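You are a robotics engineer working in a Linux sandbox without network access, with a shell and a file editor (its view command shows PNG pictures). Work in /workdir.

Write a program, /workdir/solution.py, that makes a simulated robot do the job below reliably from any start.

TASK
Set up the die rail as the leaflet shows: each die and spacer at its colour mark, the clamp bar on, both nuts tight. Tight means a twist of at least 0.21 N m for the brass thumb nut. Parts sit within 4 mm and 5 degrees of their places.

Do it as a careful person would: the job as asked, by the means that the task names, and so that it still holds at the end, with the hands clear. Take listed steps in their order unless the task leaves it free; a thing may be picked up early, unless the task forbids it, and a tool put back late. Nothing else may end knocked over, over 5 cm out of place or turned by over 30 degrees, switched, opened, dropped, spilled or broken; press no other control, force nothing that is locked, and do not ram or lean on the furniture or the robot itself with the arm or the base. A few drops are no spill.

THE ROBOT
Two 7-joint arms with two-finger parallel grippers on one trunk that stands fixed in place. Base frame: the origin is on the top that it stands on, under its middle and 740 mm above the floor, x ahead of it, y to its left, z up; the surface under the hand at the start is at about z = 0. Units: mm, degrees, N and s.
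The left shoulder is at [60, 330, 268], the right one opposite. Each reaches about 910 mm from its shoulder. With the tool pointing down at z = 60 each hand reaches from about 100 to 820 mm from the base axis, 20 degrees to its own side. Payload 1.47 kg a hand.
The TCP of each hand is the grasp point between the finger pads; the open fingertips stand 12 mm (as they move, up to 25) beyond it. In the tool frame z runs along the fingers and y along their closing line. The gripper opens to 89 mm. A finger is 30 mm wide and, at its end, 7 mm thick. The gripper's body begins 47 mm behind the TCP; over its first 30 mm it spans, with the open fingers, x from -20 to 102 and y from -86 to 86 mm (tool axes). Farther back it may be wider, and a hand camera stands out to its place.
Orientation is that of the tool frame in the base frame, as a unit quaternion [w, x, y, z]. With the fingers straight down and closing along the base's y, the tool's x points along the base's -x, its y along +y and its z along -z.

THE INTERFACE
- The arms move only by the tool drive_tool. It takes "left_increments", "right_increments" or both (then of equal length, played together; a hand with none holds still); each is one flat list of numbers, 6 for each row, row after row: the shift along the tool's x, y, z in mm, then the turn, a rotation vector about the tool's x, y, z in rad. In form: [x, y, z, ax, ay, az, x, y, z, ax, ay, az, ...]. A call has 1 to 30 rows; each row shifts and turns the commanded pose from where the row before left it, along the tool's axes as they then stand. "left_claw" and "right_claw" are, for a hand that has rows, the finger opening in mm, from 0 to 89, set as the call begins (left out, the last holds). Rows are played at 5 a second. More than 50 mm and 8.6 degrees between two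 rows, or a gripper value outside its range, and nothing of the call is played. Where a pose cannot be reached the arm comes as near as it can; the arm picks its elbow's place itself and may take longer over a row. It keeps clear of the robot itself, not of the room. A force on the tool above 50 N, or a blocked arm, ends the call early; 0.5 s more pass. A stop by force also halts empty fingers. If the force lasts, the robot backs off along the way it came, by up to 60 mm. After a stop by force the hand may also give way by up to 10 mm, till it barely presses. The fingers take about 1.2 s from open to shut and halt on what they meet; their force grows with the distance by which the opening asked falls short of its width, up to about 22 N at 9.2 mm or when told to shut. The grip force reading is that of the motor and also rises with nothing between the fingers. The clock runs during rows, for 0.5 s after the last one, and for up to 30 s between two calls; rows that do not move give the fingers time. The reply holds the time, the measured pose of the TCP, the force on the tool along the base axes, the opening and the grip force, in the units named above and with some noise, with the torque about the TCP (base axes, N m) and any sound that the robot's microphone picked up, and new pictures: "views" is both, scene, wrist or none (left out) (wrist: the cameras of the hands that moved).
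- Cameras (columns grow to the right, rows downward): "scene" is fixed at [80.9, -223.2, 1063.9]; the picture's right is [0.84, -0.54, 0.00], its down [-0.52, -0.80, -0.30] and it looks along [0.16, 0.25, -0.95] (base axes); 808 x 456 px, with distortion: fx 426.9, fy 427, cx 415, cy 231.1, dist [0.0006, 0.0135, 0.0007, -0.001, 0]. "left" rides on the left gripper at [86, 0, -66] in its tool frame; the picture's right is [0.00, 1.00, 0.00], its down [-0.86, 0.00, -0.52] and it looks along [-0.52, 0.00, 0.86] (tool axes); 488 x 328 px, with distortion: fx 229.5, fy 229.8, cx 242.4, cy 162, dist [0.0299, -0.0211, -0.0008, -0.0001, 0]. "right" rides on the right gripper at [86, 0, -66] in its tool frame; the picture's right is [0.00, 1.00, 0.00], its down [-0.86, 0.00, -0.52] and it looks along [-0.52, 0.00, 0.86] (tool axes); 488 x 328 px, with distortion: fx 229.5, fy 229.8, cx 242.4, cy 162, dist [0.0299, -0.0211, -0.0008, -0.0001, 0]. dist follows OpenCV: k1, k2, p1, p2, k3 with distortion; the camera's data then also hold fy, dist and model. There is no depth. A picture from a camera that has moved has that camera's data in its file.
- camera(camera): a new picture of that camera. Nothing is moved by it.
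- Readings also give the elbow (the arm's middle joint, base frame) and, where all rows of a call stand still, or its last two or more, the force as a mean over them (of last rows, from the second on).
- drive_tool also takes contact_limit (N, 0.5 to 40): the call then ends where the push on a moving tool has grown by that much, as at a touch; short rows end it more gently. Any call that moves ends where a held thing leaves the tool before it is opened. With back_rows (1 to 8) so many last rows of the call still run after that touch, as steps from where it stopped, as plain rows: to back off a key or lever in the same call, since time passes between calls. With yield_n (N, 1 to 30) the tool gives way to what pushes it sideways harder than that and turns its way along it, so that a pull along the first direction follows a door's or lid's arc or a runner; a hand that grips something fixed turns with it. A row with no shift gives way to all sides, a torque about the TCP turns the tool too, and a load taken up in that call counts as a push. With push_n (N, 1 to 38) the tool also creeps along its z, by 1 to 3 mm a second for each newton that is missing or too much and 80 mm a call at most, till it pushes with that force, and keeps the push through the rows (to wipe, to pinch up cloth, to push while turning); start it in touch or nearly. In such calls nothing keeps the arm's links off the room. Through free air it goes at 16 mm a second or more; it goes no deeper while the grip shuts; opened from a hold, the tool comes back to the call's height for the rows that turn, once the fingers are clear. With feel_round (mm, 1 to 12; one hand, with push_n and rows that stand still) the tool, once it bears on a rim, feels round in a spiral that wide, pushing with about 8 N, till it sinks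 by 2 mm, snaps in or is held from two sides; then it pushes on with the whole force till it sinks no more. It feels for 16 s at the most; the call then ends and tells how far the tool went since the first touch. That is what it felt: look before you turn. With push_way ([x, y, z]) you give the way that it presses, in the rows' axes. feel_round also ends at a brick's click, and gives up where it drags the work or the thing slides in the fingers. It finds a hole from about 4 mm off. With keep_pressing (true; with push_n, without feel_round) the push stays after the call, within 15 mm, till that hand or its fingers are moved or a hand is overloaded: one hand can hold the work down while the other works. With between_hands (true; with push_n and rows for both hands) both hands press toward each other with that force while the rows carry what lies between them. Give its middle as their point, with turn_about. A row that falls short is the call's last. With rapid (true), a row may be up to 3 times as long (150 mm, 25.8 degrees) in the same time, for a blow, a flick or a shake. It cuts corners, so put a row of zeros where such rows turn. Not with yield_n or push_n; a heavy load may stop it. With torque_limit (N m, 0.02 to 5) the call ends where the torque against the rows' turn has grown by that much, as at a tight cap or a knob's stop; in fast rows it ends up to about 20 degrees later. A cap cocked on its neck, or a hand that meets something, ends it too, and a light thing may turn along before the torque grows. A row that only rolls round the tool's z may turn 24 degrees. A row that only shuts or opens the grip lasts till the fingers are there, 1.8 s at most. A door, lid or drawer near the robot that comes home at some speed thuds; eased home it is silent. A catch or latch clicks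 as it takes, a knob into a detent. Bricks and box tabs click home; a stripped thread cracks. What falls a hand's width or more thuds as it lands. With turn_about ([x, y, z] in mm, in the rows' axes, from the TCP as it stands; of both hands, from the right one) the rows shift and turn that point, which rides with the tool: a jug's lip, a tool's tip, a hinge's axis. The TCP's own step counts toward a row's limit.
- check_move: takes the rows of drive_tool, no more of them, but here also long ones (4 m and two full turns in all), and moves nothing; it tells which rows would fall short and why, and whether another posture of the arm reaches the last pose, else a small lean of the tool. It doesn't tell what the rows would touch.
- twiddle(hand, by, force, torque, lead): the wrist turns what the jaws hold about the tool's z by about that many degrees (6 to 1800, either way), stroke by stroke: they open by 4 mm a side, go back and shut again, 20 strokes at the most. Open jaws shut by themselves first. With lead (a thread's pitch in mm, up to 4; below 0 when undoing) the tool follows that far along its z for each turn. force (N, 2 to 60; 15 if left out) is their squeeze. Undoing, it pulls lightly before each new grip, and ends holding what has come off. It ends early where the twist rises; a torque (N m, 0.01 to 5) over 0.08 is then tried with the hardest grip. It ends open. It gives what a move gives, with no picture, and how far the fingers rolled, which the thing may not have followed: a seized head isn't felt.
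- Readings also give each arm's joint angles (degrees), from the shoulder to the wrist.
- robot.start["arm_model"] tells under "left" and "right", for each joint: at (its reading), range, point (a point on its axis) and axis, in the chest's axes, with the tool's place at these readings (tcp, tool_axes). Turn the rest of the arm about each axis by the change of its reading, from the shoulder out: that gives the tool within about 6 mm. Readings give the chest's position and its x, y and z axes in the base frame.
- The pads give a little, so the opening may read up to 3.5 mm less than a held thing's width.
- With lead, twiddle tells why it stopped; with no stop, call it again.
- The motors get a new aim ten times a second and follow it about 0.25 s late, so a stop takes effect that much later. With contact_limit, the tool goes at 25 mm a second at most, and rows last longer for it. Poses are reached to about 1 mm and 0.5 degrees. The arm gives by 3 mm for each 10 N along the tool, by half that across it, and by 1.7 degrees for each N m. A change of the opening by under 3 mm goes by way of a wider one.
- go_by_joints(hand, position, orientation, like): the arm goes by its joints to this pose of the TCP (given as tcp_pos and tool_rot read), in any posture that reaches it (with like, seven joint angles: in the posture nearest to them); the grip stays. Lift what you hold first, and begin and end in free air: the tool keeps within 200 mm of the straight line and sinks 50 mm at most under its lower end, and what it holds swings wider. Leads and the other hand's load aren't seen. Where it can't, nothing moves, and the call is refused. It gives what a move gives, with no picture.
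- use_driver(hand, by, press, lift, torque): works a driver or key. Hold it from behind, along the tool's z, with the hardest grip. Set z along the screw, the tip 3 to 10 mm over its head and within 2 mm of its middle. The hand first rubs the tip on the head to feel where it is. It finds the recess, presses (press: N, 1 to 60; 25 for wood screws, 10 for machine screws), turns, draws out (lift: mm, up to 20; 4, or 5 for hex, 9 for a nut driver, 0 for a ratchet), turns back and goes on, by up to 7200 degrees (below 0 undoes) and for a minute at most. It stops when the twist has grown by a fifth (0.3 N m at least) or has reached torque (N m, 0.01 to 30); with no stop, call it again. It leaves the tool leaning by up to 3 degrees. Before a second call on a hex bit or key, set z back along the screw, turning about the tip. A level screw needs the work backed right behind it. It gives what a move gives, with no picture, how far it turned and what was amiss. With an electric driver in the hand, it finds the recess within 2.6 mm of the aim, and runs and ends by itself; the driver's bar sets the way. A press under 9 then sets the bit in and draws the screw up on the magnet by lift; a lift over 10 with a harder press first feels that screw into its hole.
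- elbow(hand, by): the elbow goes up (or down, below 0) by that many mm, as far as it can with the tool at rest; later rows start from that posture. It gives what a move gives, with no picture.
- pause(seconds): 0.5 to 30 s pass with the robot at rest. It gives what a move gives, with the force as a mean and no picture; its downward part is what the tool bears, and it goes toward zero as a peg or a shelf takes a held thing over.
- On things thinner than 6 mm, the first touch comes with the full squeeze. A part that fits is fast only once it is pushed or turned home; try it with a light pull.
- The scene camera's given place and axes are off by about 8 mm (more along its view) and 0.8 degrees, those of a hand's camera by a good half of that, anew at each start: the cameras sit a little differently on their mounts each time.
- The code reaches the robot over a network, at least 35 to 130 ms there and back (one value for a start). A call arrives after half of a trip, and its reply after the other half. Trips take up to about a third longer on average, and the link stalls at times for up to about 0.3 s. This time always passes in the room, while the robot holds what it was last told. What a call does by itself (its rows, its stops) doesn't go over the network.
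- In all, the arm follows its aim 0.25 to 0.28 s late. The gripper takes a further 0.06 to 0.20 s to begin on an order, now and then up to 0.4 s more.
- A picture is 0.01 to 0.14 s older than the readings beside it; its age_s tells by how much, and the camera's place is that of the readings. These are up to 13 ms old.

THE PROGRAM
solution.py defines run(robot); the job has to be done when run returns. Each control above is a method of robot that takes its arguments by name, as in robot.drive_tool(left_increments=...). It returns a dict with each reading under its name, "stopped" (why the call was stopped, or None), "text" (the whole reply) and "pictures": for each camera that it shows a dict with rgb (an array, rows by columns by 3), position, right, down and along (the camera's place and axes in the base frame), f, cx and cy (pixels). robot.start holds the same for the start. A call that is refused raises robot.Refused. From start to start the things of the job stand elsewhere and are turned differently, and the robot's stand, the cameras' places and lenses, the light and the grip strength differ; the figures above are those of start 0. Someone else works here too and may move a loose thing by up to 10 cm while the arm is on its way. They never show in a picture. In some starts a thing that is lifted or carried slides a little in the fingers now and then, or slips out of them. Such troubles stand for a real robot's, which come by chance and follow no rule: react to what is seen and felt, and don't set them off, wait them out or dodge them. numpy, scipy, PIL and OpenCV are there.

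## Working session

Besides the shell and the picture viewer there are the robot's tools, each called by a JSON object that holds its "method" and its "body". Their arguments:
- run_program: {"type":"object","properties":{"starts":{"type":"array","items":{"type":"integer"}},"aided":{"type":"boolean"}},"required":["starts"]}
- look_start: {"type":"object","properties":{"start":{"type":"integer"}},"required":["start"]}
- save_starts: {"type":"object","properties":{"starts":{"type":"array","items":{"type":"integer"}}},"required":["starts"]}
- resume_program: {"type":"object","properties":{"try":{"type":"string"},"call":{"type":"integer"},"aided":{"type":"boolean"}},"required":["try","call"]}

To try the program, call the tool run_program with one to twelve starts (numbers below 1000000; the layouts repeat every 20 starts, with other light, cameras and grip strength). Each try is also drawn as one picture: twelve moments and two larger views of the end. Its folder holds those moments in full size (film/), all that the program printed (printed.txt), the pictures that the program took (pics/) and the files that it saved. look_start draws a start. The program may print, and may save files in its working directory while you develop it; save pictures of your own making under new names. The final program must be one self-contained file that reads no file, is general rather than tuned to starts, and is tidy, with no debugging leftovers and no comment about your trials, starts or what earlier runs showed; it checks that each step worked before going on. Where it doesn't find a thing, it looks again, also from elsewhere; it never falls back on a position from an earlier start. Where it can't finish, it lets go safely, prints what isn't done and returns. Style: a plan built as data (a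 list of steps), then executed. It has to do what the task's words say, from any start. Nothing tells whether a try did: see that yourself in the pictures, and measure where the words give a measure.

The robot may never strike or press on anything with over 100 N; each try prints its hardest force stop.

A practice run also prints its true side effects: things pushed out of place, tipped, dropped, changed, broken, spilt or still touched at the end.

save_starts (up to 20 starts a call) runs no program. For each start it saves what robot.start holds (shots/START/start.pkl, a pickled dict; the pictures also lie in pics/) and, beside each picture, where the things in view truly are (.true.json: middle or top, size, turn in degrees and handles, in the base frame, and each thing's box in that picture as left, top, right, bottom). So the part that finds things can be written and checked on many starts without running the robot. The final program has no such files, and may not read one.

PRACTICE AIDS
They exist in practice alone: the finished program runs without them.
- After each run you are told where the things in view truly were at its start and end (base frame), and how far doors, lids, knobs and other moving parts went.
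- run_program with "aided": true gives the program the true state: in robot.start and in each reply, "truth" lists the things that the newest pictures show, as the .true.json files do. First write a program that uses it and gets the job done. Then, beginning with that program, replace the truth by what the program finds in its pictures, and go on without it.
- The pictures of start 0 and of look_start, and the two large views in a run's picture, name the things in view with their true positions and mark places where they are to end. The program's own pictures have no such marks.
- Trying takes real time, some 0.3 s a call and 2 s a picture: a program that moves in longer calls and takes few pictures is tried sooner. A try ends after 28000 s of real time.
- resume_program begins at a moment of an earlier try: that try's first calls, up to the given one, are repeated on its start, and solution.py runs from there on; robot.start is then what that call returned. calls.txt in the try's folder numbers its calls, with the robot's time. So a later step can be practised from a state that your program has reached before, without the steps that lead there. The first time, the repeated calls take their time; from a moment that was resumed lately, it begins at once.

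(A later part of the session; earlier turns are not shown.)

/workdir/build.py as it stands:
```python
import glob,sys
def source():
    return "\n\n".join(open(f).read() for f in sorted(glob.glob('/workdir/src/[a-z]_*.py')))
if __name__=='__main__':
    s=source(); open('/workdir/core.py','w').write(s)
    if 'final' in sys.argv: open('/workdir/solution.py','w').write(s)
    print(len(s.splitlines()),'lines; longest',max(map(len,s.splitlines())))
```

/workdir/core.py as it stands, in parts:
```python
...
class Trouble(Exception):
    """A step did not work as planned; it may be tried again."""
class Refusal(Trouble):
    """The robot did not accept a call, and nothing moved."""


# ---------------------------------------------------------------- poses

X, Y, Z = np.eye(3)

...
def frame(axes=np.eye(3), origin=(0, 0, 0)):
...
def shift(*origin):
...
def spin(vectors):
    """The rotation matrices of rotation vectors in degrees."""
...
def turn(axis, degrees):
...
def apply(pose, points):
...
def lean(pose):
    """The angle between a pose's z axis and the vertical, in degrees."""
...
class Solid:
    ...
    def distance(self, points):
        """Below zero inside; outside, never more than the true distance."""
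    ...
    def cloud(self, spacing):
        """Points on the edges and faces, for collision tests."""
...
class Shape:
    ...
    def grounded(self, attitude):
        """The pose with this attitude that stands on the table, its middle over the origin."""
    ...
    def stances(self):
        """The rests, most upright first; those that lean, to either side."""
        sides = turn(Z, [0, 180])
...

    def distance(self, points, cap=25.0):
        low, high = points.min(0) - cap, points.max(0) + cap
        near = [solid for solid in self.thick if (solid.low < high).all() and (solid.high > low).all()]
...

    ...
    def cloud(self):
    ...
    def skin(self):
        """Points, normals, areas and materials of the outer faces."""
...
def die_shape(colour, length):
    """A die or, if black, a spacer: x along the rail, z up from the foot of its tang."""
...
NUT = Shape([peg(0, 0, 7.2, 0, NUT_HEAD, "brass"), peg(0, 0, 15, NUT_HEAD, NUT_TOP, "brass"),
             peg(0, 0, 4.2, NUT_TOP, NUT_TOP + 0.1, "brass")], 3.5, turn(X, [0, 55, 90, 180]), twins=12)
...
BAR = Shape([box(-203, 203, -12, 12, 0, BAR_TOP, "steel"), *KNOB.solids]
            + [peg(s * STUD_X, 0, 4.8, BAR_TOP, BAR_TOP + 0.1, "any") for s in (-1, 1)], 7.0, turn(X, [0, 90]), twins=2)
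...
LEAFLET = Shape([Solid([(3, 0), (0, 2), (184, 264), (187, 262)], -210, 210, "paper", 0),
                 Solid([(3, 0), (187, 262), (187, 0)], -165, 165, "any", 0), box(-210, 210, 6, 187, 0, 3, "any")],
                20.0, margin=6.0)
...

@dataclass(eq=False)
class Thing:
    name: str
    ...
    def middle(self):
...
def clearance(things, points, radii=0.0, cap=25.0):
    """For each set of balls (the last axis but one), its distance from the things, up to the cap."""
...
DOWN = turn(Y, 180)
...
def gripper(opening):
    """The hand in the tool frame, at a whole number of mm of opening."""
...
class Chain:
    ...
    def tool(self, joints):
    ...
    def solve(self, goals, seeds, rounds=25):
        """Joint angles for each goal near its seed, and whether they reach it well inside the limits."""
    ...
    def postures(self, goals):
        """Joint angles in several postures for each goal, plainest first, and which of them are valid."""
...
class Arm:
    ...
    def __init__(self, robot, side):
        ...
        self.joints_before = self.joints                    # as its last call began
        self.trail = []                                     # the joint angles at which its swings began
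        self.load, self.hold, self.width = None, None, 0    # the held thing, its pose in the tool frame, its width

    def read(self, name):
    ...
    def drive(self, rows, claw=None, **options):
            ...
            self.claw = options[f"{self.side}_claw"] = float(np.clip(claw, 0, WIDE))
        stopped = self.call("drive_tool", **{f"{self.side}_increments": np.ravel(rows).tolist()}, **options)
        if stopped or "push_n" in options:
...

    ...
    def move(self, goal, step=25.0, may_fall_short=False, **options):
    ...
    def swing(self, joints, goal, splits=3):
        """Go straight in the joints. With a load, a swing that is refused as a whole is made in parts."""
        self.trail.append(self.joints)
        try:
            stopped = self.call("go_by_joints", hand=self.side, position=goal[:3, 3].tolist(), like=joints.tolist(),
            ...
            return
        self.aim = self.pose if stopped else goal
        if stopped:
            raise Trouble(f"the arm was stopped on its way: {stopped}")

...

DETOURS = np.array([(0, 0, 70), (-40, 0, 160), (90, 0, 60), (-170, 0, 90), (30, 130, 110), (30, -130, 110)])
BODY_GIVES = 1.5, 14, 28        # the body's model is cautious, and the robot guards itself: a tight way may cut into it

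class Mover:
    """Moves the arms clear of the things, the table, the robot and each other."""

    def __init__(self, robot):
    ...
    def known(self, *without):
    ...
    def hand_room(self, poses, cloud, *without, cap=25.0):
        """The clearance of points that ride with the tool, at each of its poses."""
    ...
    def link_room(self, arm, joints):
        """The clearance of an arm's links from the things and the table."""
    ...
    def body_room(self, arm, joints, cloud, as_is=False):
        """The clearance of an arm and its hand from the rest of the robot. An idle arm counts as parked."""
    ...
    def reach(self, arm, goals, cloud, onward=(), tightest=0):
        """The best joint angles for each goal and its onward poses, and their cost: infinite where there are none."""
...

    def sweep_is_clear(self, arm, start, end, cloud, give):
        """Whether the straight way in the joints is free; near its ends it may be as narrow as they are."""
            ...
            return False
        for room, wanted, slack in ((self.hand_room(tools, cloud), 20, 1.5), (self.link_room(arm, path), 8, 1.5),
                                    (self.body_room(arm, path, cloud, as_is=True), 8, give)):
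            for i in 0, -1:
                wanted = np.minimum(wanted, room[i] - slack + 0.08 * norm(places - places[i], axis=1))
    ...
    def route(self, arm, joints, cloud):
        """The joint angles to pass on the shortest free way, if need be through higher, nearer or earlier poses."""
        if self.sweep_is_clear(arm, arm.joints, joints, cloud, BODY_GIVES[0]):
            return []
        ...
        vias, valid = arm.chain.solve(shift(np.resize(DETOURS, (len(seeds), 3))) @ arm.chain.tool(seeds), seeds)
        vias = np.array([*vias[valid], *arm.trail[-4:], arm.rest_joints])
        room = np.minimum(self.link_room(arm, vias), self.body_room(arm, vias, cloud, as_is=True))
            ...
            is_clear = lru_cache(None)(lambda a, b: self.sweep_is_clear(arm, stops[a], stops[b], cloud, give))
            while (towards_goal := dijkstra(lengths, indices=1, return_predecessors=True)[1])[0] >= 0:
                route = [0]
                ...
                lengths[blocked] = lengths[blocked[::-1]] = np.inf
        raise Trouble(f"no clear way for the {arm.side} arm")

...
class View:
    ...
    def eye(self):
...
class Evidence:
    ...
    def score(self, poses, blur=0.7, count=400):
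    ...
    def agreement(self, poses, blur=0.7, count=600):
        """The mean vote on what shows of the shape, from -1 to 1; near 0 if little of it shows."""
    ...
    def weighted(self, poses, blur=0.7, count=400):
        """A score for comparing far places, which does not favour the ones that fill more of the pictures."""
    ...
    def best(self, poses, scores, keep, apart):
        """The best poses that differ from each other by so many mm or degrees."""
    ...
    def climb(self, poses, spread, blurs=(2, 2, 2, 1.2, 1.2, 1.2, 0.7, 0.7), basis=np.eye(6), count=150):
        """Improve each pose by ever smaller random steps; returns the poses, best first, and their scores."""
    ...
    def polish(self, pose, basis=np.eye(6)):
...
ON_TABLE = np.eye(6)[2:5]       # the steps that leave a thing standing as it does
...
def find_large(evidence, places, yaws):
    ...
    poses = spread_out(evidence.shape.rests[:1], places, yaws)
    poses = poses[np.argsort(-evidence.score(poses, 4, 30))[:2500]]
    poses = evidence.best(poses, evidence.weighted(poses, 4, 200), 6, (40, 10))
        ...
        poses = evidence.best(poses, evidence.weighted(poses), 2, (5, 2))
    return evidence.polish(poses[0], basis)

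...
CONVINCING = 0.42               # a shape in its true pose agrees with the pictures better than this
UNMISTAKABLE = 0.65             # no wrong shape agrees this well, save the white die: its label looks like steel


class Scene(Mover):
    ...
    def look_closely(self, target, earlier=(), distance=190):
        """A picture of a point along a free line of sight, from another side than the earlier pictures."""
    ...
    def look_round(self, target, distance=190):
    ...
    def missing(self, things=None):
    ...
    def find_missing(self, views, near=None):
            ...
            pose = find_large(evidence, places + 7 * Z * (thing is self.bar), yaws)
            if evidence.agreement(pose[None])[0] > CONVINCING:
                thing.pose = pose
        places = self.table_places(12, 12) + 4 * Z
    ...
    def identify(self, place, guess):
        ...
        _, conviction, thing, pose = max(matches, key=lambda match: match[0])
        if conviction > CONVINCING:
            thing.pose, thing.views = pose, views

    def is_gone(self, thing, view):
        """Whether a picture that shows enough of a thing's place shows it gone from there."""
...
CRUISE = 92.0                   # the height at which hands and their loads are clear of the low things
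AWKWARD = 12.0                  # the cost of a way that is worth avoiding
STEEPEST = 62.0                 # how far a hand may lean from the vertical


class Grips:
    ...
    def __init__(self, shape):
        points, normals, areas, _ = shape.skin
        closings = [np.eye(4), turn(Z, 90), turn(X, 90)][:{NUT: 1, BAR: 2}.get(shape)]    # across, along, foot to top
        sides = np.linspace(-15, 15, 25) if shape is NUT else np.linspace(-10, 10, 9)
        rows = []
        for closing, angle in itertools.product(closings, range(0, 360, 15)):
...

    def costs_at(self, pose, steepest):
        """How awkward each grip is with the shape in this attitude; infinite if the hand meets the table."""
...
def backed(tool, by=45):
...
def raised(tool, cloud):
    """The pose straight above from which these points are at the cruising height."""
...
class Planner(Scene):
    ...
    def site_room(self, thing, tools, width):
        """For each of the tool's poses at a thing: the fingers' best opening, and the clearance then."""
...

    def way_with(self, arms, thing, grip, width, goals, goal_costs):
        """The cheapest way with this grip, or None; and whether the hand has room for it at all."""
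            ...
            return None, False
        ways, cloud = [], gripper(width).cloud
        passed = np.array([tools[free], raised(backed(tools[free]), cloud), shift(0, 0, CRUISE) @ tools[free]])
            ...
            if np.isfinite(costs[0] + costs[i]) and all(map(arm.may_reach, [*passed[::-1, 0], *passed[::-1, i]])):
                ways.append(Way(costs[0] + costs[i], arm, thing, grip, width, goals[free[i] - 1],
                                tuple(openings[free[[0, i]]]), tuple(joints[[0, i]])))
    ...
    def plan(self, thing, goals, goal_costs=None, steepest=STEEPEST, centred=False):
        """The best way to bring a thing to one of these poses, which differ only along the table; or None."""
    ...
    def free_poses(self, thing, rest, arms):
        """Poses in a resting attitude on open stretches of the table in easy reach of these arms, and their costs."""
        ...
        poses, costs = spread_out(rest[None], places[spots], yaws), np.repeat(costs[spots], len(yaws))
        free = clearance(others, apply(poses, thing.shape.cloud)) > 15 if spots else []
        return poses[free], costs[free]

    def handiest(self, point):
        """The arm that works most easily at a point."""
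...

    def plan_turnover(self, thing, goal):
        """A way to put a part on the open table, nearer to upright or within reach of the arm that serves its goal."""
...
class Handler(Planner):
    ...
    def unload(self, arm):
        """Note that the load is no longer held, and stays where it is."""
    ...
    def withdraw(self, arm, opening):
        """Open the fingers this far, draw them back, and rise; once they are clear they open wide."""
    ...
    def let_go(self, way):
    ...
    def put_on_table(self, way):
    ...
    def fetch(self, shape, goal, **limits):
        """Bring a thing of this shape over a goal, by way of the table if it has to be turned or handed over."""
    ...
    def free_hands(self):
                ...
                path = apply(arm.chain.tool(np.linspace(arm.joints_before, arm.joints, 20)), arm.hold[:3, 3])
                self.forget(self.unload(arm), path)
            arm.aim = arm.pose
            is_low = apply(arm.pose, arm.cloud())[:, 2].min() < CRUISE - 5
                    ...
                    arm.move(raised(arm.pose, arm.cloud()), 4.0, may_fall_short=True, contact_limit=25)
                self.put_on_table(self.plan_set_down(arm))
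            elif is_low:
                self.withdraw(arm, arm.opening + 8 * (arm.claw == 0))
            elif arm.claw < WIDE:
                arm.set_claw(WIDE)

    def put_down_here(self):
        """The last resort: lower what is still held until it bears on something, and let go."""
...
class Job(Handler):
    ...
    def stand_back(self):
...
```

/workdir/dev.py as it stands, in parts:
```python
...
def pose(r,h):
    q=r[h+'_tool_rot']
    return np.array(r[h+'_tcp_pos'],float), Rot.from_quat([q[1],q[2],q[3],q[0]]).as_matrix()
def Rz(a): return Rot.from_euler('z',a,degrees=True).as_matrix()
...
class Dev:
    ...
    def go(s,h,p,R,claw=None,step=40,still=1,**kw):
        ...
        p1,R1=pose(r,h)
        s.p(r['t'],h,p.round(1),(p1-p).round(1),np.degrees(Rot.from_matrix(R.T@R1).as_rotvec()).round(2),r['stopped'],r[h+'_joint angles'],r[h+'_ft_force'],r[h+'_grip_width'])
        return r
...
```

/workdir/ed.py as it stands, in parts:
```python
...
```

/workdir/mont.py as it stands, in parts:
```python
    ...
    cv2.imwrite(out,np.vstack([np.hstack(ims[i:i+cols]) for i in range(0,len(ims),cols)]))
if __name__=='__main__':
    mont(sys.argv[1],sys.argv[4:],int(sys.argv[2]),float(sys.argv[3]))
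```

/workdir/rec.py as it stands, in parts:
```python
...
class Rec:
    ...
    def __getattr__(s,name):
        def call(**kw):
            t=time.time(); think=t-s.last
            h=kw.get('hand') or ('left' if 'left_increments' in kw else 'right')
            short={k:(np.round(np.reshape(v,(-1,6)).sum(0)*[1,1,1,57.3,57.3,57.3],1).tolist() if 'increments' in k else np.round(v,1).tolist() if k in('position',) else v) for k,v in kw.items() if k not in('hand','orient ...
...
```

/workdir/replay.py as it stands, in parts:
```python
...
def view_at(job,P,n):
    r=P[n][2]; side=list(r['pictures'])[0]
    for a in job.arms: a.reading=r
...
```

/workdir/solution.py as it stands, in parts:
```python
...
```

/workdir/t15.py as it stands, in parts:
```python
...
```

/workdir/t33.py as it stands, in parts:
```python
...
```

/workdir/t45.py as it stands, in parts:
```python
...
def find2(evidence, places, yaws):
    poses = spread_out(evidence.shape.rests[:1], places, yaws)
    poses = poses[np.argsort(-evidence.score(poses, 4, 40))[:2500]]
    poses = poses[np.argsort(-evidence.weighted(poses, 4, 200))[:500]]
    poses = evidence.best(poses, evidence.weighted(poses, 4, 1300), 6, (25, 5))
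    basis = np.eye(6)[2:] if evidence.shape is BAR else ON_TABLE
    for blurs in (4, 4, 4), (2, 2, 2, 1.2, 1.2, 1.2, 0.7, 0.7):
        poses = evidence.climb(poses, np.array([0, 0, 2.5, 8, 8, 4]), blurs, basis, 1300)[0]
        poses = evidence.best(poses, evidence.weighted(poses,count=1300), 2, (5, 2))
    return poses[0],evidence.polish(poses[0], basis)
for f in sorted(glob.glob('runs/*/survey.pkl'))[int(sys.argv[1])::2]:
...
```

```bash
cd /workdir; export OMP_NUM_THREADS=1 OPENBLAS_NUM_THREADS=1; cat > fuzz.py <<'EOF'
"""Development only: the motion logic on a kinematic stand-in, with a part strewn at random."""
from replay import *
class KRobot:
    class Refused(Exception): pass
    def __init__(s,job): s.job=job; s.r=dict(job.arms[0].reading); s.r.pop('pictures',None); s.r['stopped']=None; s.ch={a.side:a.chain for a in job.arms}; s.shut=0
    def put(s,h,q):
        T=s.ch[h].tool(q); s.r=dict(s.r); s.r[h+'_joint angles']=list(q); s.r[h+'_tcp_pos']=T[:3,3].round(1).tolist(); s.r[h+'_tool_rot']=Rotation.from_matrix(T[:3,:3]).as_quat(scalar_first=True)
        return s.r
    def go_by_joints(s,hand,position,orientation,like): return s.put(hand,np.array(like))
    def check_move(s,**k): return dict(text='')
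    def drive_tool(s,**kw):
        h='left' if 'left_increments' in kw else 'right'; q=np.array(s.r[h+'_joint angles']); T=s.ch[h].tool(q)
        for row in np.reshape(kw[h+'_increments'],(-1,6)): T=T@frame(spin(np.degrees(row[3:])),row[:3])
        if h+'_claw' in kw: s.r[h+'_grip_width']=kw[h+'_claw'] or s.shut
        return s.put(h,s.ch[h].solve(T[None],q)[0][0])
class Kin(Job):
    def snap(s,arm): return types.SimpleNamespace(eye=(arm.pose@MOUNT)[:3,3])
    def check_round(s,*a): pass
    def evidence(s,*a): return types.SimpleNamespace(polish=lambda p,b=None:p)
    def see_load(s,arm): pass
    def forget(s,thing,path=None): s.true[thing]=thing.pose; super().forget(thing,path)
    def identify(s,place,guess):
        try: s.look_round(place)
        except Trouble as e: s.notes.append('nolook'); return
        guess.pose=s.true[guess]
    def find_missing(s,views,near=None):
        for t in s.missing(): s.identify(apply(s.true[t],t.shape.middle),t)
    def take(s,w):
        s.kr.shut=w.width; s.notes.append('%s%d>%d c%.0f'%(w.arm.side[0],lean(w.thing.pose)+.5,lean(w.goal)+.5,w.cost)); super().take(w)
    def let_down(s,arm,goal,*a,**k): arm.move(goal@inv(arm.hold)); return 0
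    def bring(s,shape,goal,limits):
        w=s.fetch(shape,goal,**limits); s.let_down(w.arm,w.goal); s.let_go(w); s.stand_back()
CK=sorted(f for f in glob.glob('runs/0[34]*/ck1_*.pkl') if '046_start124' not in f and int(f[5:8])>=34)
def case(seed):
    g=np.random.default_rng(seed); f=CK[g.integers(len(CK))]; job=restore(f,None,Kin); job.kr=KRobot(job); job.true={}; job.notes=[]
    for a in job.arms: a.robot=job.kr; job.kr.put(a.side,a.rest_joints); a.trail=[]
    for a in job.arms: a.reading=job.kr.r; a.aim=a.pose
    jobs=[(die_shape(*ROW[i]),shift(MARKS[i]+(2 if i<7 else 0),0,14),{'steepest':16}) for i in range(8)]+[(BAR,shift(0,STUD_Y,WALL),{'steepest':5})]+[(NUT,shift(s*STUD_X,STUD_Y,50),dict(steepest=5,centred=True)) for s in(-1,1)]
    k=g.integers(11)
    for i,(shape,place,kw) in enumerate(jobs[:k+1]):
        goal=job.rail.pose@place; th=min([t for t in job.things if t.shape is shape and not t.fitted],key=lambda t:norm(t.middle-goal[:3,3]))
        if i<k: th.pose=job.rail.pose@shift(-4*(i<7),0,-11*(i>8))@place; th.fitted=True
    mode=g.choice(['moved','dropped']); old=th.middle
    for _ in range(500):
        if mode=='moved': a=g.uniform(0,6.283); p=old+g.uniform(50,100)*np.array([np.cos(a),np.sin(a),0]); rest=shape.rests[g.choice([0,0,1,2]) if shape is not BAR else 0]
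        else: p=old+g.uniform()*(goal[:3,3]-old)+g.normal(size=3)*45; rest=shape.rests[g.integers(len(shape.rests))]
        yaw=g.uniform(0,360) if shape is not BAR else -90+g.normal()*12+180*g.integers(2)
        pose=shift(p[0],p[1],0)@turn(Z,yaw)@rest; lo,hi=job.table.shape.hull.low,job.table.shape.hull.high
        if (p[:2]<lo[:2]+25).any() or (p[:2]>hi[:2]-25).any(): continue
        if clearance(job.known(th,job.table),apply(pose,shape.cloud))>(1 if mode=='dropped' else 5): th.pose=pose; break
    return job,th,(shape,goal,kw),'%d %s %s k%d %s %s lean %d'%(seed,f[5:17],mode,k,th.name,th.middle.round(),lean(th.pose)+.5)
def trial(seed):
    job,th,args,txt=case(seed); t0=time.time(); ok=False
    for attempt in range(ATTEMPTS):
        try:
            if attempt: job.recover()
            job.bring(*args); ok=True; break
        except Trouble as e: job.notes.append('!%s@%s'%(e,'.'.join([f.name for f in traceback.extract_tb(e.__traceback__)][2:5])))
    notes=['%s%s'%(k,'x%d'%n if n>1 else '') for k,n in [(k,len(list(v))) for k,v in itertools.groupby(job.notes)]]
    print('OK' if ok and not attempt else 'RETRY' if ok else 'FAIL',txt,'%.0fs'%(time.time()-t0),'; '.join(notes)[:330],flush=True)
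if __name__=='__main__':
    for seed in eval(sys.argv[1]): trial(seed)
EOF
(timeout 500 python3 fuzz.py "range(0,400,2)" > tmp/f0 2>&1 &) ; timeout 500 python3 fuzz.py "range(1,400,2)" > tmp/f1 2>&1; sleep 3; cat tmp/f0 tmp/f1 | cut -d' ' -f1 | sort | uniq -c; grep -hv "^OK" tmp/f0 tmp/f1 | grep -v "nut.*lean 180" | cut -c1-300
```

```text
     48 
      2 AttributeError:
      3 OK
      2 Traceback
Traceback (most recent call last):
  File "/workdir/fuzz.py", line 62, in <module>
    for seed in eval(sys.argv[1]): trial(seed)
                                   ~~~~~^^^^^^
  File "/workdir/fuzz.py", line 57, in trial
    job.bring(*args); ok=True; break
    ~~~~~~~~~^^^^^^^
  File "/workdir/fuzz.py", line 32, in bring
    w=s.fetch(shape,goal,**limits); s.let_down(w.arm,w.goal); s.let_go(w); s.stand_back()
  File "/workdir/core.py", line 1636, in fetch
    direct, by_table = self.plan(thing, goal @ shape.twins, **limits), None
                       ~~~~~~~~~^^^^^^^^^^^^^^^^^^^^^^^^^^^^^^^^^^^^^
  File "/workdir/core.py", line 1477, in plan
    way, roomy = self.way_with(self.arms, thing, grips.poses[i], grips.widths[i], goals, goal_costs)
                 ~~~~~~~~~~~~~^^^^^^^^^^^^^^^^^^^^^^^^^^^^^^^^^^^^^^^^^^^^^^^^^^^^^^^^^^^^^^^^^^^^^^
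  File "/workdir/core.py", line 1452, in way_with
    if np.isinf(self.reach(arm, passed[0, :1], cloud, passed[1:, :1], tightest=24)[1][0]):
                ~~~~~~~~~~^^^^^^^^^^^^^^^^^^^^^^^^^^^^^^^^^^^^^^^^^^^^^^^^^^^^^^^^
  File "/workdir/core.py", line 622, in reach
    joints, valid = arm.chain.postures(goals)
                    ~~~~~~~~~~~~~~~~~~^^^^^^^
  File "/workdir/core.py", line 428, in postures
    seeds[:, 6] = twist(inv(self.tool(seeds)) @ goals)[:, 2] * self.wrist_sense
                                                               ^^^^^^^^^^^^^^^^
AttributeError: 'Chain' object has no attribute 'wrist_sense'
Traceback (most recent call last):
  File "/workdir/fuzz.py", line 62, in <module>
    for seed in eval(sys.argv[1]): trial(seed)
                                   ~~~~~^^^^^^
  File "/workdir/fuzz.py", line 57, in trial
    job.bring(*args); ok=True; break
    ~~~~~~~~~^^^^^^^
  File "/workdir/fuzz.py", line 32, in bring
    w=s.fetch(shape,goal,**limits); s.let_down(w.arm,w.goal); s.let_go(w); s.stand_back()
  File "/workdir/core.py", line 1638, in fetch
    by_table = self.plan_turnover(thing, goal)
  File "/workdir/core.py", line 1511, in plan_turnover
    if len(goals) and (way := self.plan(thing, goals, costs)):
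                              ~~~~~~~~~^^^^^^^^^^^^^^^^^^^^^
  File "/workdir/core.py", line 1477, in plan
    way, roomy = self.way_with(self.arms, thing, grips.poses[i], grips.widths[i], goals, goal_costs)
                 ~~~~~~~~~~~~~^^^^^^^^^^^^^^^^^^^^^^^^^^^^^^^^^^^^^^^^^^^^^^^^^^^^^^^^^^^^^^^^^^^^^^
  File "/workdir/core.py", line 1452, in way_with
    if np.isinf(self.reach(arm, passed[0, :1], cloud, passed[1:, :1], tightest=24)[1][0]):
                ~~~~~~~~~~^^^^^^^^^^^^^^^^^^^^^^^^^^^^^^^^^^^^^^^^^^^^^^^^^^^^^^^^
  File "/workdir/core.py", line 622, in reach
    joints, valid = arm.chain.postures(goals)
                    ~~~~~~~~~~~~~~~~~~^^^^^^^
  File "/workdir/core.py", line 428, in postures
    seeds[:, 6] = twist(inv(self.tool(seeds)) @ goals)[:, 2] * self.wrist_sense
                                                               ^^^^^^^^^^^^^^^^
AttributeError: 'Chain' object has no attribute 'wrist_sense'
```

```bash
cd /workdir; export OMP_NUM_THREADS=1 OPENBLAS_NUM_THREADS=1; cat > e1.py <<'EOF'
from ed import *
sub(G,"""        sides = np.linspace(-15, 15, 25) if shape is NUT else np.linspace(-10, 10, 9)
""","""        sides = np.linspace(-10, 10, 17 if shape is NUT else 9)
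""")
between(A,'        """The rests, most upright first;',"\n    def distance(self, points, cap",'''        """The rests, most upright first; one that leans comes with each side that it may lean to."""
        return [[self.grounded(rest @ twin) for twin in self.twins[:None if 1 < lean(rest) < 179 else 1]]
                for rest in sorted(self.rests, key=lean)]
''')
between(E,"    poses = poses[np.argsort(-evidence.score(poses, 4, 30))","    return evidence.polish(poses[0], basis)",'''    poses = poses[np.argsort(-evidence.score(poses, 4, 40))[:2500]]
    poses, everything = poses[np.argsort(-evidence.weighted(poses, 4, 200))[:500]], len(evidence.shape.skin[0])
    poses = evidence.best(poses, evidence.weighted(poses, 4, everything), 8, (30, 8))
    basis = np.eye(6)[2:] if evidence.shape is BAR else ON_TABLE
    for blurs in (4, 4, 4), (2, 2, 2, 1.2, 1.2, 1.2, 0.7, 0.7):
        poses = evidence.climb(poses, np.array([0, 0, 2.5, 8, 8, 4]), blurs, basis, everything)[0]
        poses = evidence.best(poses, evidence.weighted(poses, count=everything), 3, (5, 2))
''')
sub(F,"""            if evidence.agreement(pose[None])[0] > CONVINCING:
""","""            if evidence.agreement(pose[None])[0] > CONVINCING * (BLANK if thing.shape is LEAFLET else 1):
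""")
sub(F,"""label looks like steel
""","""label looks like steel
BLANK = 0.75                    # the share of the leaflet that is plain paper
""")
sub(F,"""        if conviction > CONVINCING:
            thing.pose, thing.views = pose, views
""","""        if conviction > CONVINCING and (thing.pose is None or self.may_be_at(thing, pose)):
            thing.pose, thing.views = pose, views

    def may_be_at(self, thing, pose):
        \"\"\"Whether a known thing may have this pose: it is near its old place, or a look shows that place empty.\"\"\"
        if norm(apply(pose, thing.shape.middle) - thing.middle) < 1.5 * thing.shape.radius:
            return True
        try:
            return self.is_gone(thing, self.look_closely(thing.middle))
        except Trouble:
            return False
""")
between(G,"    def plan_turnover(","",'''    def most_upright(self, thing, arms, way_to):
        """The cheapest way_to(goals, costs) onto the open table, in the most upright stance that has one; or None."""
        for rests in thing.shape.stances:
            lift = NUT_DROP * (thing.shape is NUT and lean(rests[0]) > 80)
            sites = [self.free_poses(thing, shift(0, 0, lift) @ rest, arms) for rest in rests]
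            if ways := [way for goals, costs in sites if len(goals) and (way := way_to(goals, costs))]:
                return min(ways, key=lambda way: way.cost)

    def plan_turnover(self, thing, goal):
        """A way to put a part on the open table, nearer to upright or within reach of the arm that serves its goal."""
        taker, server = self.handiest(thing.middle), self.handiest(goal[:3, 3])
        return self.most_upright(thing, [taker] if lean(thing.pose) > 20 else [taker, server],
                                 lambda goals, costs: self.plan(thing, goals, costs))

    def plan_set_down(self, arm):
        """A way to put an arm's load down on the open table, with the grip that it has."""
        thing = arm.load
        thing.pose = arm.pose @ arm.hold
        if way := self.most_upright(thing, [arm], lambda goals, costs: self.way_with(
                [arm], thing, inv(arm.hold), arm.width, goals, costs)[0]):
            return way
        raise Trouble(f"no place to put the {thing.name} down")
''')
sub(G,"""may lean from the vertical
""","""may lean from the vertical
NUT_DROP = 5.0                  # fingers that stand a nut on its rim may reach so much lower than it
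""")
EOF
python3 e1.py; python3 build.py; python3 - <<'EOF'
s=open('/workdir/fuzz.py').read()
s=s.replace("    for a in job.arms: a.robot=job.kr;","    for a in job.arms:\n        if not hasattr(a.chain,'housing'): a.chain.housing=a.chain.points[1]+12*Z+np.outer((-53,53),a.chain.axes[1])\n        a.chain.wrist_sense=np.sign(a.chain.axes[6]@a.chain.tip[:3,2])\n    for a in job.arms: a.robot=job.kr;")
open('/workdir/fuzz.py','w').write(s)
EOF
(timeout 400 python3 fuzz.py "range(0,400,2)" > tmp/f0 2>&1 &) ; timeout 400 python3 fuzz.py "range(1,400,2)" > tmp/f1 2>&1; sleep 3; cat tmp/f0 tmp/f1 | cut -d' ' -f1 | sort | uniq -c; grep -hv "^OK" tmp/f0 tmp/f1 | cut -c1-300 | head -60
```

```text
1872 lines; longest 120
      1 FAIL
    307 OK
FAIL 57 034_start11/ dropped k7 purple die [337.  30.  26.] lean 180 119s l180>90 c11; r90>90 c5x3; !the purple die could not be brought into a useful grip@fetch; r90>90 c5x4; !the purple die could not be brought into a useful grip@fetch; r90>90 c5x4; !the purple die could not be brought into a usef
```

```bash
cd /workdir; export OMP_NUM_THREADS=1 OPENBLAS_NUM_THREADS=1; cat tmp/f0 tmp/f1 | grep -E "(>[0-9]+ c[0-9]+.*){4}|nolook|nut.*lean 180" | cut -c1-200; cat > t48.py <<'EOF'
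import fuzz
from fuzz import *
def case121(seed):
    job=restore(glob.glob('runs/046_start121/ck4_*.pkl')[0],None,Kin); job.kr=KRobot(job); job.true={}; job.notes=[]
    for a in job.arms: a.robot=job.kr; job.kr.put(a.side,a.rest_joints); a.trail=[]
    for a in job.arms: a.reading=job.kr.r; a.aim=a.pose
    shape=SHAPES['red']; th=[t for t in job.small if t.shape is shape][0]; th.pose=shift(643,-238,0)@turn(Z,seed)@shape.rests[1]
    return job,th,(shape,job.rail.pose@shift(MARKS[3]+2,0,14),dict(steepest=16)),str(seed)
fuzz.case=case121
if __name__=='__main__':
    for yaw in range(0,360,15): trial(yaw)
EOF
python3 t48.py
```

```text
OK 82 043_start88/ dropped k10 thumb nut [ 388. -231.   11.] lean 180 14s l180>90 c11; r90>55 c5; r55>0 c10
OK 98 035_start38/ dropped k10 thumb nut [490. -57.  11.] lean 180 5s r180>90 c11; r90>0 c8; r0>0 c3
OK 110 039_start55/ dropped k10 thumb nut [ 437. -225.   11.] lean 180 5s r180>90 c12; r90>0 c8; r0>0 c3
OK 118 037_start61/ dropped k10 thumb nut [ 350. -194.   11.] lean 180 4s r180>90 c16; r90>0 c9; r0>0 c3
OK 262 043_start94/ dropped k9 thumb nut [324. 200.  11.] lean 180 6s r180>180 c7; r0>0 c3
OK 336 037_start61/ dropped k10 thumb nut [460. -26.  11.] lean 180 5s r180>90 c12; r90>0 c8; r0>0 c3
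OK 41 043_start83/ dropped k10 thumb nut [479. -48.  11.] lean 180 16s r180>90 c11; r90>55 c4; r55>0 c6; r0>0 c2
FAIL 57 034_start11/ dropped k7 purple die [337.  30.  26.] lean 180 119s l180>90 c11; r90>90 c5x3; !the purple die could not be brought into a useful grip@fetch; r90>90 c5x4; !the purple die could no
OK 183 044_start118 dropped k10 thumb nut [ 412. -106.   11.] lean 180 5s r180>90 c12; r90>0 c8; r0>0 c3
OK 0 1s r34>0 c3
OK 15 0s r34>0 c3
OK 30 0s r34>0 c3
OK 45 1s r34>0 c3
OK 60 1s r34>0 c6
OK 75 4s r34>0 c5; r0>0 c2
FAIL 90 63s !no grip on the red die@fetchx8
OK 105 9s r34>34 c13; r34>0 c3
OK 120 4s r34>0 c9; r0>0 c2
OK 135 4s r34>0 c6; r0>0 c2
OK 150 4s r34>0 c6; r0>0 c2
OK 165 4s r34>0 c6; r0>0 c2
OK 180 4s r34>0 c6; r0>0 c2
OK 195 3s r34>0 c5; r0>0 c2
OK 210 3s r34>0 c5; r0>0 c2
OK 225 4s r34>0 c5; r0>0 c2
OK 240 1s l34>0 c7
OK 255 1s l34>0 c5
OK 270 1s l34>0 c5
OK 285 1s r34>0 c4
OK 300 1s r34>0 c3
OK 315 0s r34>0 c3
OK 330 0s r34>0 c3
OK 345 0s r34>0 c3
```

```bash
cd /workdir; export OMP_NUM_THREADS=1 OPENBLAS_NUM_THREADS=1; cat runs/045_start121/printed.txt | head -20; tail -32 runs/045_start121/calls.txt | cut -c1-330
```

```text
seat part 4, the red die: no longer in its place: red die
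seat part 4, the red die: no clear way for the right arm
seat part 4, the red die: no place to put the red die down
seat part 4, the red die: no place to put the red die down
seat part 4, the red die: no place to put the red die down
seat part 4, the red die: no place to put the red die down
seat part 4, the red die: no place to put the red die down
seat part 4, the red die: no place to put the red die down
Not done: seat part 4, the red die; seat part 5, the green die; seat part 6, the spacer; seat part 7, the yellow die; seat part 8, the purple die; lay the clamp bar on; screw the first nut tight; screw the second nut tight; bring the hands clear
146 381.9 s go_by_joints
147 384.5 s drive_tool
148 385.3 s drive_tool
149 387.1 s drive_tool
150 389.9 s drive_tool
151 391.6 s drive_tool
152 393.3 s go_by_joints
153 394.1 s drive_tool
154 400.0 s go_by_joints
155 400.8 s drive_tool
156 402.5 s go_by_joints
157 403.9 s go_by_joints
158 404.7 s drive_tool
159 408.6 s go_by_joints
160 410.4 s go_by_joints
161 411.1 s drive_tool
162 414.8 s go_by_joints
163 423.9 s go_by_joints
164 427.8 s drive_tool
165 428.6 s drive_tool
166 431.9 s drive_tool
167 434.1 s drive_tool
168 436.3 s drive_tool
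169 438.5 s drive_tool
170 439.3 s drive_tool
171 449.5 s drive_tool
172 451.5 s drive_tool
173 454.5 s drive_tool
174 456.1 s drive_tool
175 458.1 s go_by_joints
176 460.2 s go_by_joints
177 462.6 s go_by_joints
```

```bash
cd /workdir; cat > solution.py <<'EOF'
import pickle
def run(robot):
    pickle.dump(robot.start,open('/workdir/tmp/at121.pkl','wb')); print({k:v for k,v in robot.start.items() if k.startswith('right') or 'joint' in k})
EOF
```

```text
(no output)
```

{"method": "resume_program", "body": {"try": "045_start121", "call": 170, "aided": true}}

```text
start 121: the program ran to its end; ended at 437 s after 0 calls; force stops 0; side effects: none; picture: runs/048_start121/film.png
truly, at the start (base frame, mm): green-marked die middle [294.0, 284.0, 24.0], turned -168.0 degrees; gap spacer middle [341.0, 450.0, 20.0], turned -7.0 degrees; purple-marked die middle [405.0, 466.0, 26.0], turned -42.0 degrees; white-marked die middle [481.0, 226.0, 26.0], turned -44.0 degrees; yellow-marked die middle [220.0, -199.0, 26.0], turned 102.0 degrees; blue-marked die middle [347.0, -265.0, 36.0], turned -90.0 degrees; gap spacer middle [419.0, -365.0, 20.0], turned -7.0 degrees; red-marked die middle [579.0, -243.0, 26.0], turned 65.0 degrees; clamp bar middle [392.0, 80.0, 35.0], turned -82.0 degrees; brass thumb nut middle [473.0, 167.0, 11.0], turned 154.0 degrees; brass thumb nut middle [477.0, 23.0, 17.0], turned -33.0 degrees; leaflet middle [622.0, 42.0, 133.0], turned -91.0 degrees; bar rest middle [435.0, 55.0, 8.0], turned -90.0 degrees; die block middle [385.0, -265.0, 10.0], turned -90.0 degrees; die block middle [385.0, 346.0, 10.0], turned -90.0 degrees
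truly, at the end (base frame, mm): green-marked die middle [294.0, 284.0, 24.0], turned -168.0 degrees; gap spacer middle [325.0, 91.0, 34.0], turned -90.0 degrees; purple-marked die middle [405.0, 466.0, 26.0], turned -42.0 degrees; white-marked die middle [325.0, 119.0, 40.0], turned -90.0 degrees; yellow-marked die middle [220.0, -199.0, 26.0], turned 102.0 degrees; blue-marked die middle [325.0, 161.0, 40.0], turned -90.0 degrees; gap spacer middle [419.0, -365.0, 20.0], turned -7.0 degrees; red-marked die middle [579.0, -243.0, 26.0], turned 65.0 degrees; clamp bar middle [392.0, 80.0, 35.0], turned -82.0 degrees; brass thumb nut middle [473.0, 167.0, 11.0], turned 154.0 degrees; brass thumb nut middle [477.0, 23.0, 17.0], turned -33.0 degrees; leaflet middle [622.0, 42.0, 133.0], turned -91.0 degrees; die block middle [385.0, -265.0, 10.0], turned -90.0 degrees; bar rest middle [435.0, 55.0, 8.0], turned -90.0 degrees; die block middle [385.0, 346.0, 10.0], turned -90.0 degrees
{'left_joint angles': [-46.0, -12.1, 0.0, 114.8, 0.3, 77.3, 3.8], 'right_tcp_pos': [655.2, -244.3, 137.8], 'right_tool_rot': [-0.306, 0.817, 0.487, -0.046], 'right_ft_force': [-0.1, 0.4, 0.4], 'right_mean force': [0.16, -0.3, -0.05], 'right_torque': [0.0, -0.02, -0.02], 'right_grip_width': 0.4, 'right_grip_force': 22.6, 'right_joint angles': [-17.0, 57.1, 30.0, 54.3, 4.3, 94.2, -56.8], 'right_elbow': [327.5, -383.3, 390.2], "right joints allow a turn about the tool's z of": [250.0, -130.0]}
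```

```bash
cd /workdir; export OMP_NUM_THREADS=1 OPENBLAS_NUM_THREADS=1; cat > t49.py <<'EOF'
from t48 import *
q=np.array([-17.0, 57.1, 30.0, 54.3, 4.3, 94.2, -56.8])
for yaw in range(0,360,3):
    job,th,(shape,goal,kw),_=case121(yaw); arm=job.arms[1]; T=arm.chain.tool(q)
    if th.pose[:3,2]@T[:3,2]<-0.999: break
print(yaw,T.round(2))
for dy in 0,-6,-12,-20:
    job,th,(shape,goal,kw),_=case121(yaw); arm=job.arms[1]; job.large[1].pose[1,3]+=dy
    w=job.plan(th,goal@shape.twins,**kw)
    if w: print(w.arm.side,w.cost,np.round(w.joints),w.width)
    for a in job.arms: a.reading=job.kr.put('right',q)
    for width in 24,50:
        arm.reading['right_grip_width']=width; arm.load=th; arm.hold=inv(T)@shift(0,0,92)@th.pose; arm.width=width
        print(dy,width,job.hand_room(T[None],arm.cloud()),job.link_room(arm,q[None]),job.body_room(arm,q[None],arm.cloud()))
        for tw in shape.twins:
            g=raised(goal@tw@inv(arm.hold),arm.cloud()); js,ok=arm.chain.postures(g[None]); out=[]
            for j in js[ok]:
                try: out.append(len(job.route(arm,j,arm.cloud())))
                except Trouble as e: out.append('X')
            print('   ',out)
EOF
python3 t49.py
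```

```text
39 [[   0.52    0.77   -0.37  654.81]
 [   0.82   -0.34    0.45 -244.64]
 [   0.22   -0.54   -0.81  137.34]
 [   0.      0.      0.      1.  ]]
right 3.2473292953682584 [[ -2.  57.   0.  63.  25.  84. -49.]
 [ 55.  14.   0. 130.  -0.  36. -35.]] 24
0 24 [16.69] [25.] [25.]
    [2, 2, 2, 2, 2]
    [2, 2, 2, 2, 2]
0 50 [16.69] [25.] [25.]
    [2, 2, 2, 2, 2]
    [2, 2, 2, 2, 2]
right 3.2473292953682584 [[ -2.  57.   0.  63.  25.  84. -49.]
 [ 55.  14.   0. 130.  -0.  36. -35.]] 24
-6 24 [16.57] [25.] [25.]
    [2, 2, 2, 2, 2]
    [2, 2, 2, 2, 2]
-6 50 [16.57] [25.] [25.]
    [2, 2, 2, 2, 2]
    [2, 2, 2, 2, 2]
right 3.2473292953682584 [[ -2.  57.   0.  63.  25.  84. -49.]
 [ 55.  14.   0. 130.  -0.  36. -35.]] 24
-12 24 [15.21] [25.] [25.]
    [2, 2, 2, 2, 2]
    [2, 2, 2, 2, 2]
-12 50 [15.21] [25.] [25.]
    [2, 2, 2, 2, 2]
    [2, 2, 2, 2, 2]
right 3.2473292953682584 [[ -2.  57.   0.  63.  25.  84. -49.]
 [ 55.  14.   0. 130.  -0.  36. -35.]] 24
-20 24 [11.52] [25.] [25.]
    [2, 2, 2, 2, 2]
    [2, 2, 2, 2, 2]
-20 50 [10.55] [25.] [25.]
    [2, 2, 2, 2, 2]
    [2, 2, 2, 2, 2]
```

```bash
cd /workdir; export OMP_NUM_THREADS=1 OPENBLAS_NUM_THREADS=1; python3 - <<'EOF'
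s=open('/workdir/fuzz.py').read()
s=s.replace("mode=g.choice(['moved','dropped']); old=th.middle","mode=g.choice(['moved','dropped']) if seed<1000 or shape is BAR else g.choice(['leaflet','body','any']); old=th.middle; job.kr.g=g")
s=s.replace("        else: p=old+","""        elif mode=='leaflet': p=apply(job.large[1].pose,np.array([g.uniform(-320,320),g.uniform(-70,150),0])); rest=shape.rests[g.choice([0,0,1,2])]
        elif mode=='body': p=np.array([g.uniform(70,220),g.uniform(-600,600),0]); rest=shape.rests[g.choice([0,0,1,2])]
        elif mode=='any': p=np.array([g.uniform(100,680),g.uniform(-700,700),0]); rest=shape.rests[g.integers(len(shape.rests))]
        else: p=old+""")
s=s.replace("        return s.put(h,s.ch[h].solve(T[None],q)[0][0])","        q[2]+=s.g.normal()*3*(norm(kw[h+'_increments'])>1)\n        return s.put(h,s.ch[h].solve(T[None],q)[0][0])")
open('/workdir/fuzz.py','w').write(s)
EOF
(timeout 560 python3 fuzz.py "range(1000,1400,2)" > tmp/f0 2>&1 &) ; timeout 560 python3 fuzz.py "range(1001,1400,2)" > tmp/f1 2>&1; sleep 3; cat tmp/f0 tmp/f1 | cut -d' ' -f1,4 | sort | uniq -c; grep -hv "^OK" tmp/f0 tmp/f1 | cut -c1-260 | head -60
```

```text
      2 FAIL any
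      2 FAIL body
    109 OK any
    113 OK body
      8 OK dropped
    116 OK leaflet
     15 OK moved
      1 RETRY any
      1 RETRY body
FAIL 1062 044_start104 any k7 purple die [133. 413.  20.] lean 90 129s l90>90 c14; r90>90 c6x3; !the purple die could not be brought into a useful grip@fetch; r90>90 c6x4; !the purple die could not be brought into a useful grip@fetch; r90>90 c6x4; !the purple 
RETRY 1072 043_start99/ body k5 spacer [ 147. -362.   19.] lean 34 4s r34>0 c13; !no clear way for the right arm@fetch.put_on_table.carry; r0>0 c3
RETRY 1250 039_start55/ any k7 purple die [114. 244.  26.] lean 180 8s l180>90 c17; !no clear way for the left arm@fetch.take.take; l180>90 c19; r90>0 c11; r0>0 c2
FAIL 1111 044_start102 any k9 thumb nut [379. 226.  14.] lean 90 61s !no grip on the thumb nut@fetchx8
FAIL 1267 039_start56/ body k0 blue die [ 87. 203.  18.] lean 103 20s l103>90 c14; !no clear way for the left arm@fetch.take.take; l103>90 c17; !no clear way for the left arm@fetch.take.take; l103>90 c20; !no clear way for the left arm@fetch.take.take; r103>90
FAIL 1345 043_start83/ body k9 thumb nut [139. 146.  14.] lean 90 15s r90>0 c19; !no clear way for the right arm@fetch.take.take; r90>0 c20; !no clear way for the right arm@fetch.take.take; r90>0 c22; !no clear way for the right arm@fetch.take.take; r90>0 c23;
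```

```bash
cd /workdir; export OMP_NUM_THREADS=1 OPENBLAS_NUM_THREADS=1; cat > e1.py <<'EOF'
from ed import *
sub(A,'''and nothing moved."""
''','''and nothing moved."""


class Impasse(Trouble):
    """No way was found to go on from here."""
''')
between(C,"DETOURS = np.array(","\n\nclass Mover",'''DETOURS = np.array([(0, 0, 70), (-40, 0, 160), (90, 0, 60), (-170, 0, 90), (30, 130, 110), (30, -130, 110),
                    (-70, 0, 0), (-30, 60, 10), (-30, -60, 10)])
# From the widest way to the tightest: the room wanted round the hand and round the links, and how far the way may cut
# into the body's model, which is a cautious one; the robot also guards itself.
BERTHS = (20, 8, 1.5), (20, 8, 14), (20, 8, 28), (6, 3, 28)
''')
sub(C,"def sweep_is_clear(self, arm, start, end, cloud, give):","def sweep_is_clear(self, arm, start, end, cloud, berth):")
between(C,"        for room, wanted, slack in ((self.hand_room","            for i in 0, -1:",'''        for room, wanted, slack in ((self.hand_room(tools, cloud), berth[0], 1.5),
                                    (self.link_room(arm, path), berth[1], 1.5),
                                    (self.body_room(arm, path, cloud, as_is=True), 8, berth[2])):
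''')
sub(C,"cloud, BODY_GIVES[0]):","cloud, BERTHS[0]):")
between(C,"        vias = np.array([*vias[valid]","            while (towards_goal",'''        vias = np.array([*vias[valid], *arm.trail[-6:], arm.rest_joints])
        rooms = np.c_[self.hand_room(arm.chain.tool(vias), cloud), self.link_room(arm, vias),
                      self.body_room(arm, vias, cloud, as_is=True)]
        for berth in BERTHS:
            stops = np.array([arm.joints, joints, *vias[(rooms > 0.7 * np.array([*berth[:2], berth[1]])).all(1)]])
            lengths = 40 + norm(stops[:, None] - stops, axis=-1)
            is_clear = lru_cache(None)(lambda a, b: self.sweep_is_clear(arm, stops[a], stops[b], cloud, berth))
''')
sub(C,'raise Trouble(f"no clear way','raise Impasse(f"no clear way')
sub(B,"# the joint angles at which its swings began","# the joint angles at the ends of its swings")
sub(B,'''        self.trail.append(self.joints)
        try:''','''        start = self.joints
        try:''')
sub(B,'''        self.aim = self.pose if stopped else goal
''','''        self.trail += [start, self.joints]
        self.aim = self.pose if stopped else goal
''')
sub(G,'''@dataclass
class Way:''','''def passing(tools, width):
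    """The tool's poses at a thing, and those above it by which the hand comes and goes."""
    return np.array([tools, raised(backed(tools), gripper(width).cloud), shift(0, 0, CRUISE) @ tools])


@dataclass
class Way:''')
sub(G,'''    def way_with(self, arms, thing, grip,''','''    def effort(self, arm, tools, width):
        """For each of the tool's poses at a thing: the arm's joint angles, and how hard it is to work there."""
        joints, costs = self.reach(arm, tools, gripper(width).cloud, passing(tools, width)[1:], tightest=24)
        for culprit, failed in self.failed:
            unlike = abs(tools - failed)[:, :3]
            costs += (1 + 3 * (culprit is arm)) / np.exp(unlike[..., 3].max(1) / 30 + unlike[..., :3].max((1, 2)))
        return joints, costs

    def way_with(self, thing, grip,''')
between(G,"        ways, cloud = [], gripper(width).cloud","                ways.append(Way(",'''        ways, tools = [], tools[free]
        for arm in self.arms:
            if np.isinf(self.effort(arm, tools[:1], width)[1][0]):
                continue
            joints, costs = self.effort(arm, tools, width)
            costs += np.r_[0, goal_costs][free] + 4 / room[free] + abs(joints - joints[0]).max(1) / 150
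            i = 1 + costs[1:].argmin()
            if np.isfinite(costs[0] + costs[i]) and all(map(arm.may_reach, np.vstack(passing(tools[[0, i]], width)))):
''')
sub(G,"self.way_with(self.arms, thing,","self.way_with(thing,")
sub(G,'''        free = clearance(others, apply(poses, thing.shape.cloud)) > 15 if spots else []
''','''        if spots and 45 < lean(rest) < 135:     # it is to be taken up again from the side of its top
            tops = np.degrees(np.arctan2(poses[:, 1, 2], poses[:, 0, 2]))
            tools = shift(apply(poses, thing.shape.middle) + 20 * Z) @ turn(Z, tops) @ turn(Y, 45) @ DOWN
            costs += np.minimum(6, self.effort(arms[0], tools, 30)[1] + 8 - self.site_room(thing, tools, 30)[1])
        free = clearance(others, apply(poses, thing.shape.cloud)) > 15 if spots else []
''')
between(G,'''        """The cheapest way_to(goals, costs) onto''',"\n    def plan_turnover",'''        """A way_to(goals, costs) onto the open table, in the most upright stance that has a fair one; or None."""
        best = None
        for rests in thing.shape.stances:
            lift = NUT_DROP * (thing.shape is NUT and 80 < lean(rests[0]) < 100)
            sites = [self.free_poses(thing, shift(0, 0, lift) @ rest, arms) for rest in rests]
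            ways = [best] + [way_to(goals, costs) for goals, costs in sites if len(goals)]
            best = min(filter(None, ways), key=lambda way: way.cost, default=None)
            if best and best.cost < DOUBTFUL:
                break
        return best
''')
between(G,'''        thing = arm.load
        thing.pose = arm.pose @ arm.hold
''',"",'''        thing, grip = arm.load, inv(arm.hold)
        thing.pose = arm.pose @ arm.hold

        def way_to(goals, goal_costs):
            openings, room = self.site_room(thing, goals @ grip, arm.width)
            joints, costs = self.effort(arm, goals @ grip, arm.width)
            costs += goal_costs + np.where(room < 1.5, np.inf, 4 / room.clip(1)) + abs(joints - arm.joints).max(1) / 150
            i = costs.argmin()
            if np.isfinite(costs[i]):
                return Way(costs[i], arm, thing, grip, arm.width, goals[i], (openings[i],) * 2, (joints[i],) * 2)

        if way := self.most_upright(thing, [arm], way_to):
            return way
        raise Impasse(f"no place to put the {thing.name} down")
''')
sub(G,"""AWKWARD = 12.0                  # the cost of a way that is worth avoiding
""","""AWKWARD, DOUBTFUL = 12.0, 19.0  # the costs of a way that is worth avoiding, and of one that may well fail
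""")
sub(H,'''                self.put_on_table(self.plan_set_down(arm))
''','''                try:
                    self.put_on_table(self.plan_set_down(arm))
                except Impasse:
                    self.put_down_here()
''')
sub(H,'''                self.unload(arm)
                self.withdraw(arm, arm.opening + 10)''','''                self.forget(self.unload(arm))
                self.withdraw(arm, arm.opening + 10)''')
EOF
python3 e1.py; python3 build.py; python3 fuzz.py "[57,1062,1072,1250]" > tmp/f0 2>&1 & python3 fuzz.py "[1111,1267,1345]"; wait; cat tmp/f0
```

```text
1910 lines; longest 120
FAIL 1111 044_start102 any k9 thumb nut [379. 226.  14.] lean 90 107s !no grip on the thumb nut@fetchx8
RETRY 1267 039_start56/ body k0 blue die [ 87. 203.  18.] lean 103 11s l103>90 c15; !no clear way for the left arm@fetch.put_on_table.carry; l90>0 c8; l0>0 c3
RETRY 1345 043_start83/ body k9 thumb nut [139. 146.  14.] lean 90 15s r90>0 c19; !no clear way for the right arm@fetch.take.take; r90>55 c13; r0>0 c3
OK 57 034_start11/ dropped k7 purple die [337.  30.  26.] lean 180 10s r180>90 c12; r90>0 c8; r0>0 c3
OK 1062 044_start104 any k7 purple die [133. 413.  20.] lean 90 10s r90>90 c14; r90>0 c8; r0>0 c3
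RETRY 1072 043_start99/ body k5 spacer [ 147. -362.   19.] lean 34 6s r34>0 c13; !no clear way for the right arm@fetch.put_on_table.carry; r0>0 c3
OK 1250 039_start55/ any k7 purple die [114. 244.  26.] lean 180 7s r180>103 c10; r103>0 c9; r0>0 c2
OK 1362 035_start29/ leaflet k7 purple die [ 464. -404.   18.] lean 103 2s r103>0 c10; r0>0 c5
OK 1364 034_start10/ any k9 thumb nut [655. 265.  11.] lean 0 2s r0>0 c3
OK 1366 035_start21/ any k9 thumb nut [ 158. -318.   11.] lean 180 2s r0>0 c3
OK 1368 043_start94/ body k5 spacer [125.  67.  20.] lean 0 1s r0>0 c3
OK 1370 043_start99/ body k1 white die [ 124. -397.   24.] lean 34 8s l34>0 c10; l0>0 c4
OK 1372 044_start118 leaflet k1 white die [ 630. -167.   18.] lean 103 3s l103>0 c10; r0>0 c3
```

```bash
cd /workdir; export OMP_NUM_THREADS=1 OPENBLAS_NUM_THREADS=1; pgrep -af "python3 fuzz.py"; cat > e1.py <<'EOF'
from ed import *
sub(G,"""        closings = [np.eye(4), turn(Z, 90), turn(X, 90)][:{NUT: 1, BAR: 2}.get(shape)]    # across, along, foot to top
""","""        across, along, foot_to_top = np.eye(4), turn(Z, 90), turn(X, 90)
        closings = {NUT: [across, foot_to_top], BAR: [across, along]}.get(shape, [across, along, foot_to_top])
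""")
EOF
python3 e1.py; python3 build.py; python3 - <<'EOF'
from fuzz import *
job,th,a,t=case(1111); print(th.pose.round(2))
for k in job.known(th):
    c=clearance([k],apply(th.pose,NUT.cloud),cap=60.)
    if c<60: print(k.name,c,k.middle)
trial(1111)
EOF
```

```text
1911 lines; longest 120
[[ -0.98   0.    -0.21 381.71]
 [ -0.21  -0.     0.98 215.  ]
 [  0.     1.     0.    14.49]
 [  0.     0.     0.     1.  ]]
table 8.0 [ 325.   90. -104.]
rail 8.34955248879885 [307.01  89.97  25.  ]
clamp bar 53.22406762698378 [299.56  89.97  53.5 ]
bar rest 7.449469241880081 [447.32 113.18   8.  ]
blue die 19.193482465077544 [324.65 212.84  40.  ]
white die 43.96318915069476 [324.66 170.09  40.  ]
OK 1111 044_start102 any k9 thumb nut [379. 226.  14.] lean 90 44s l90>55 c11; r0>0 c3
```

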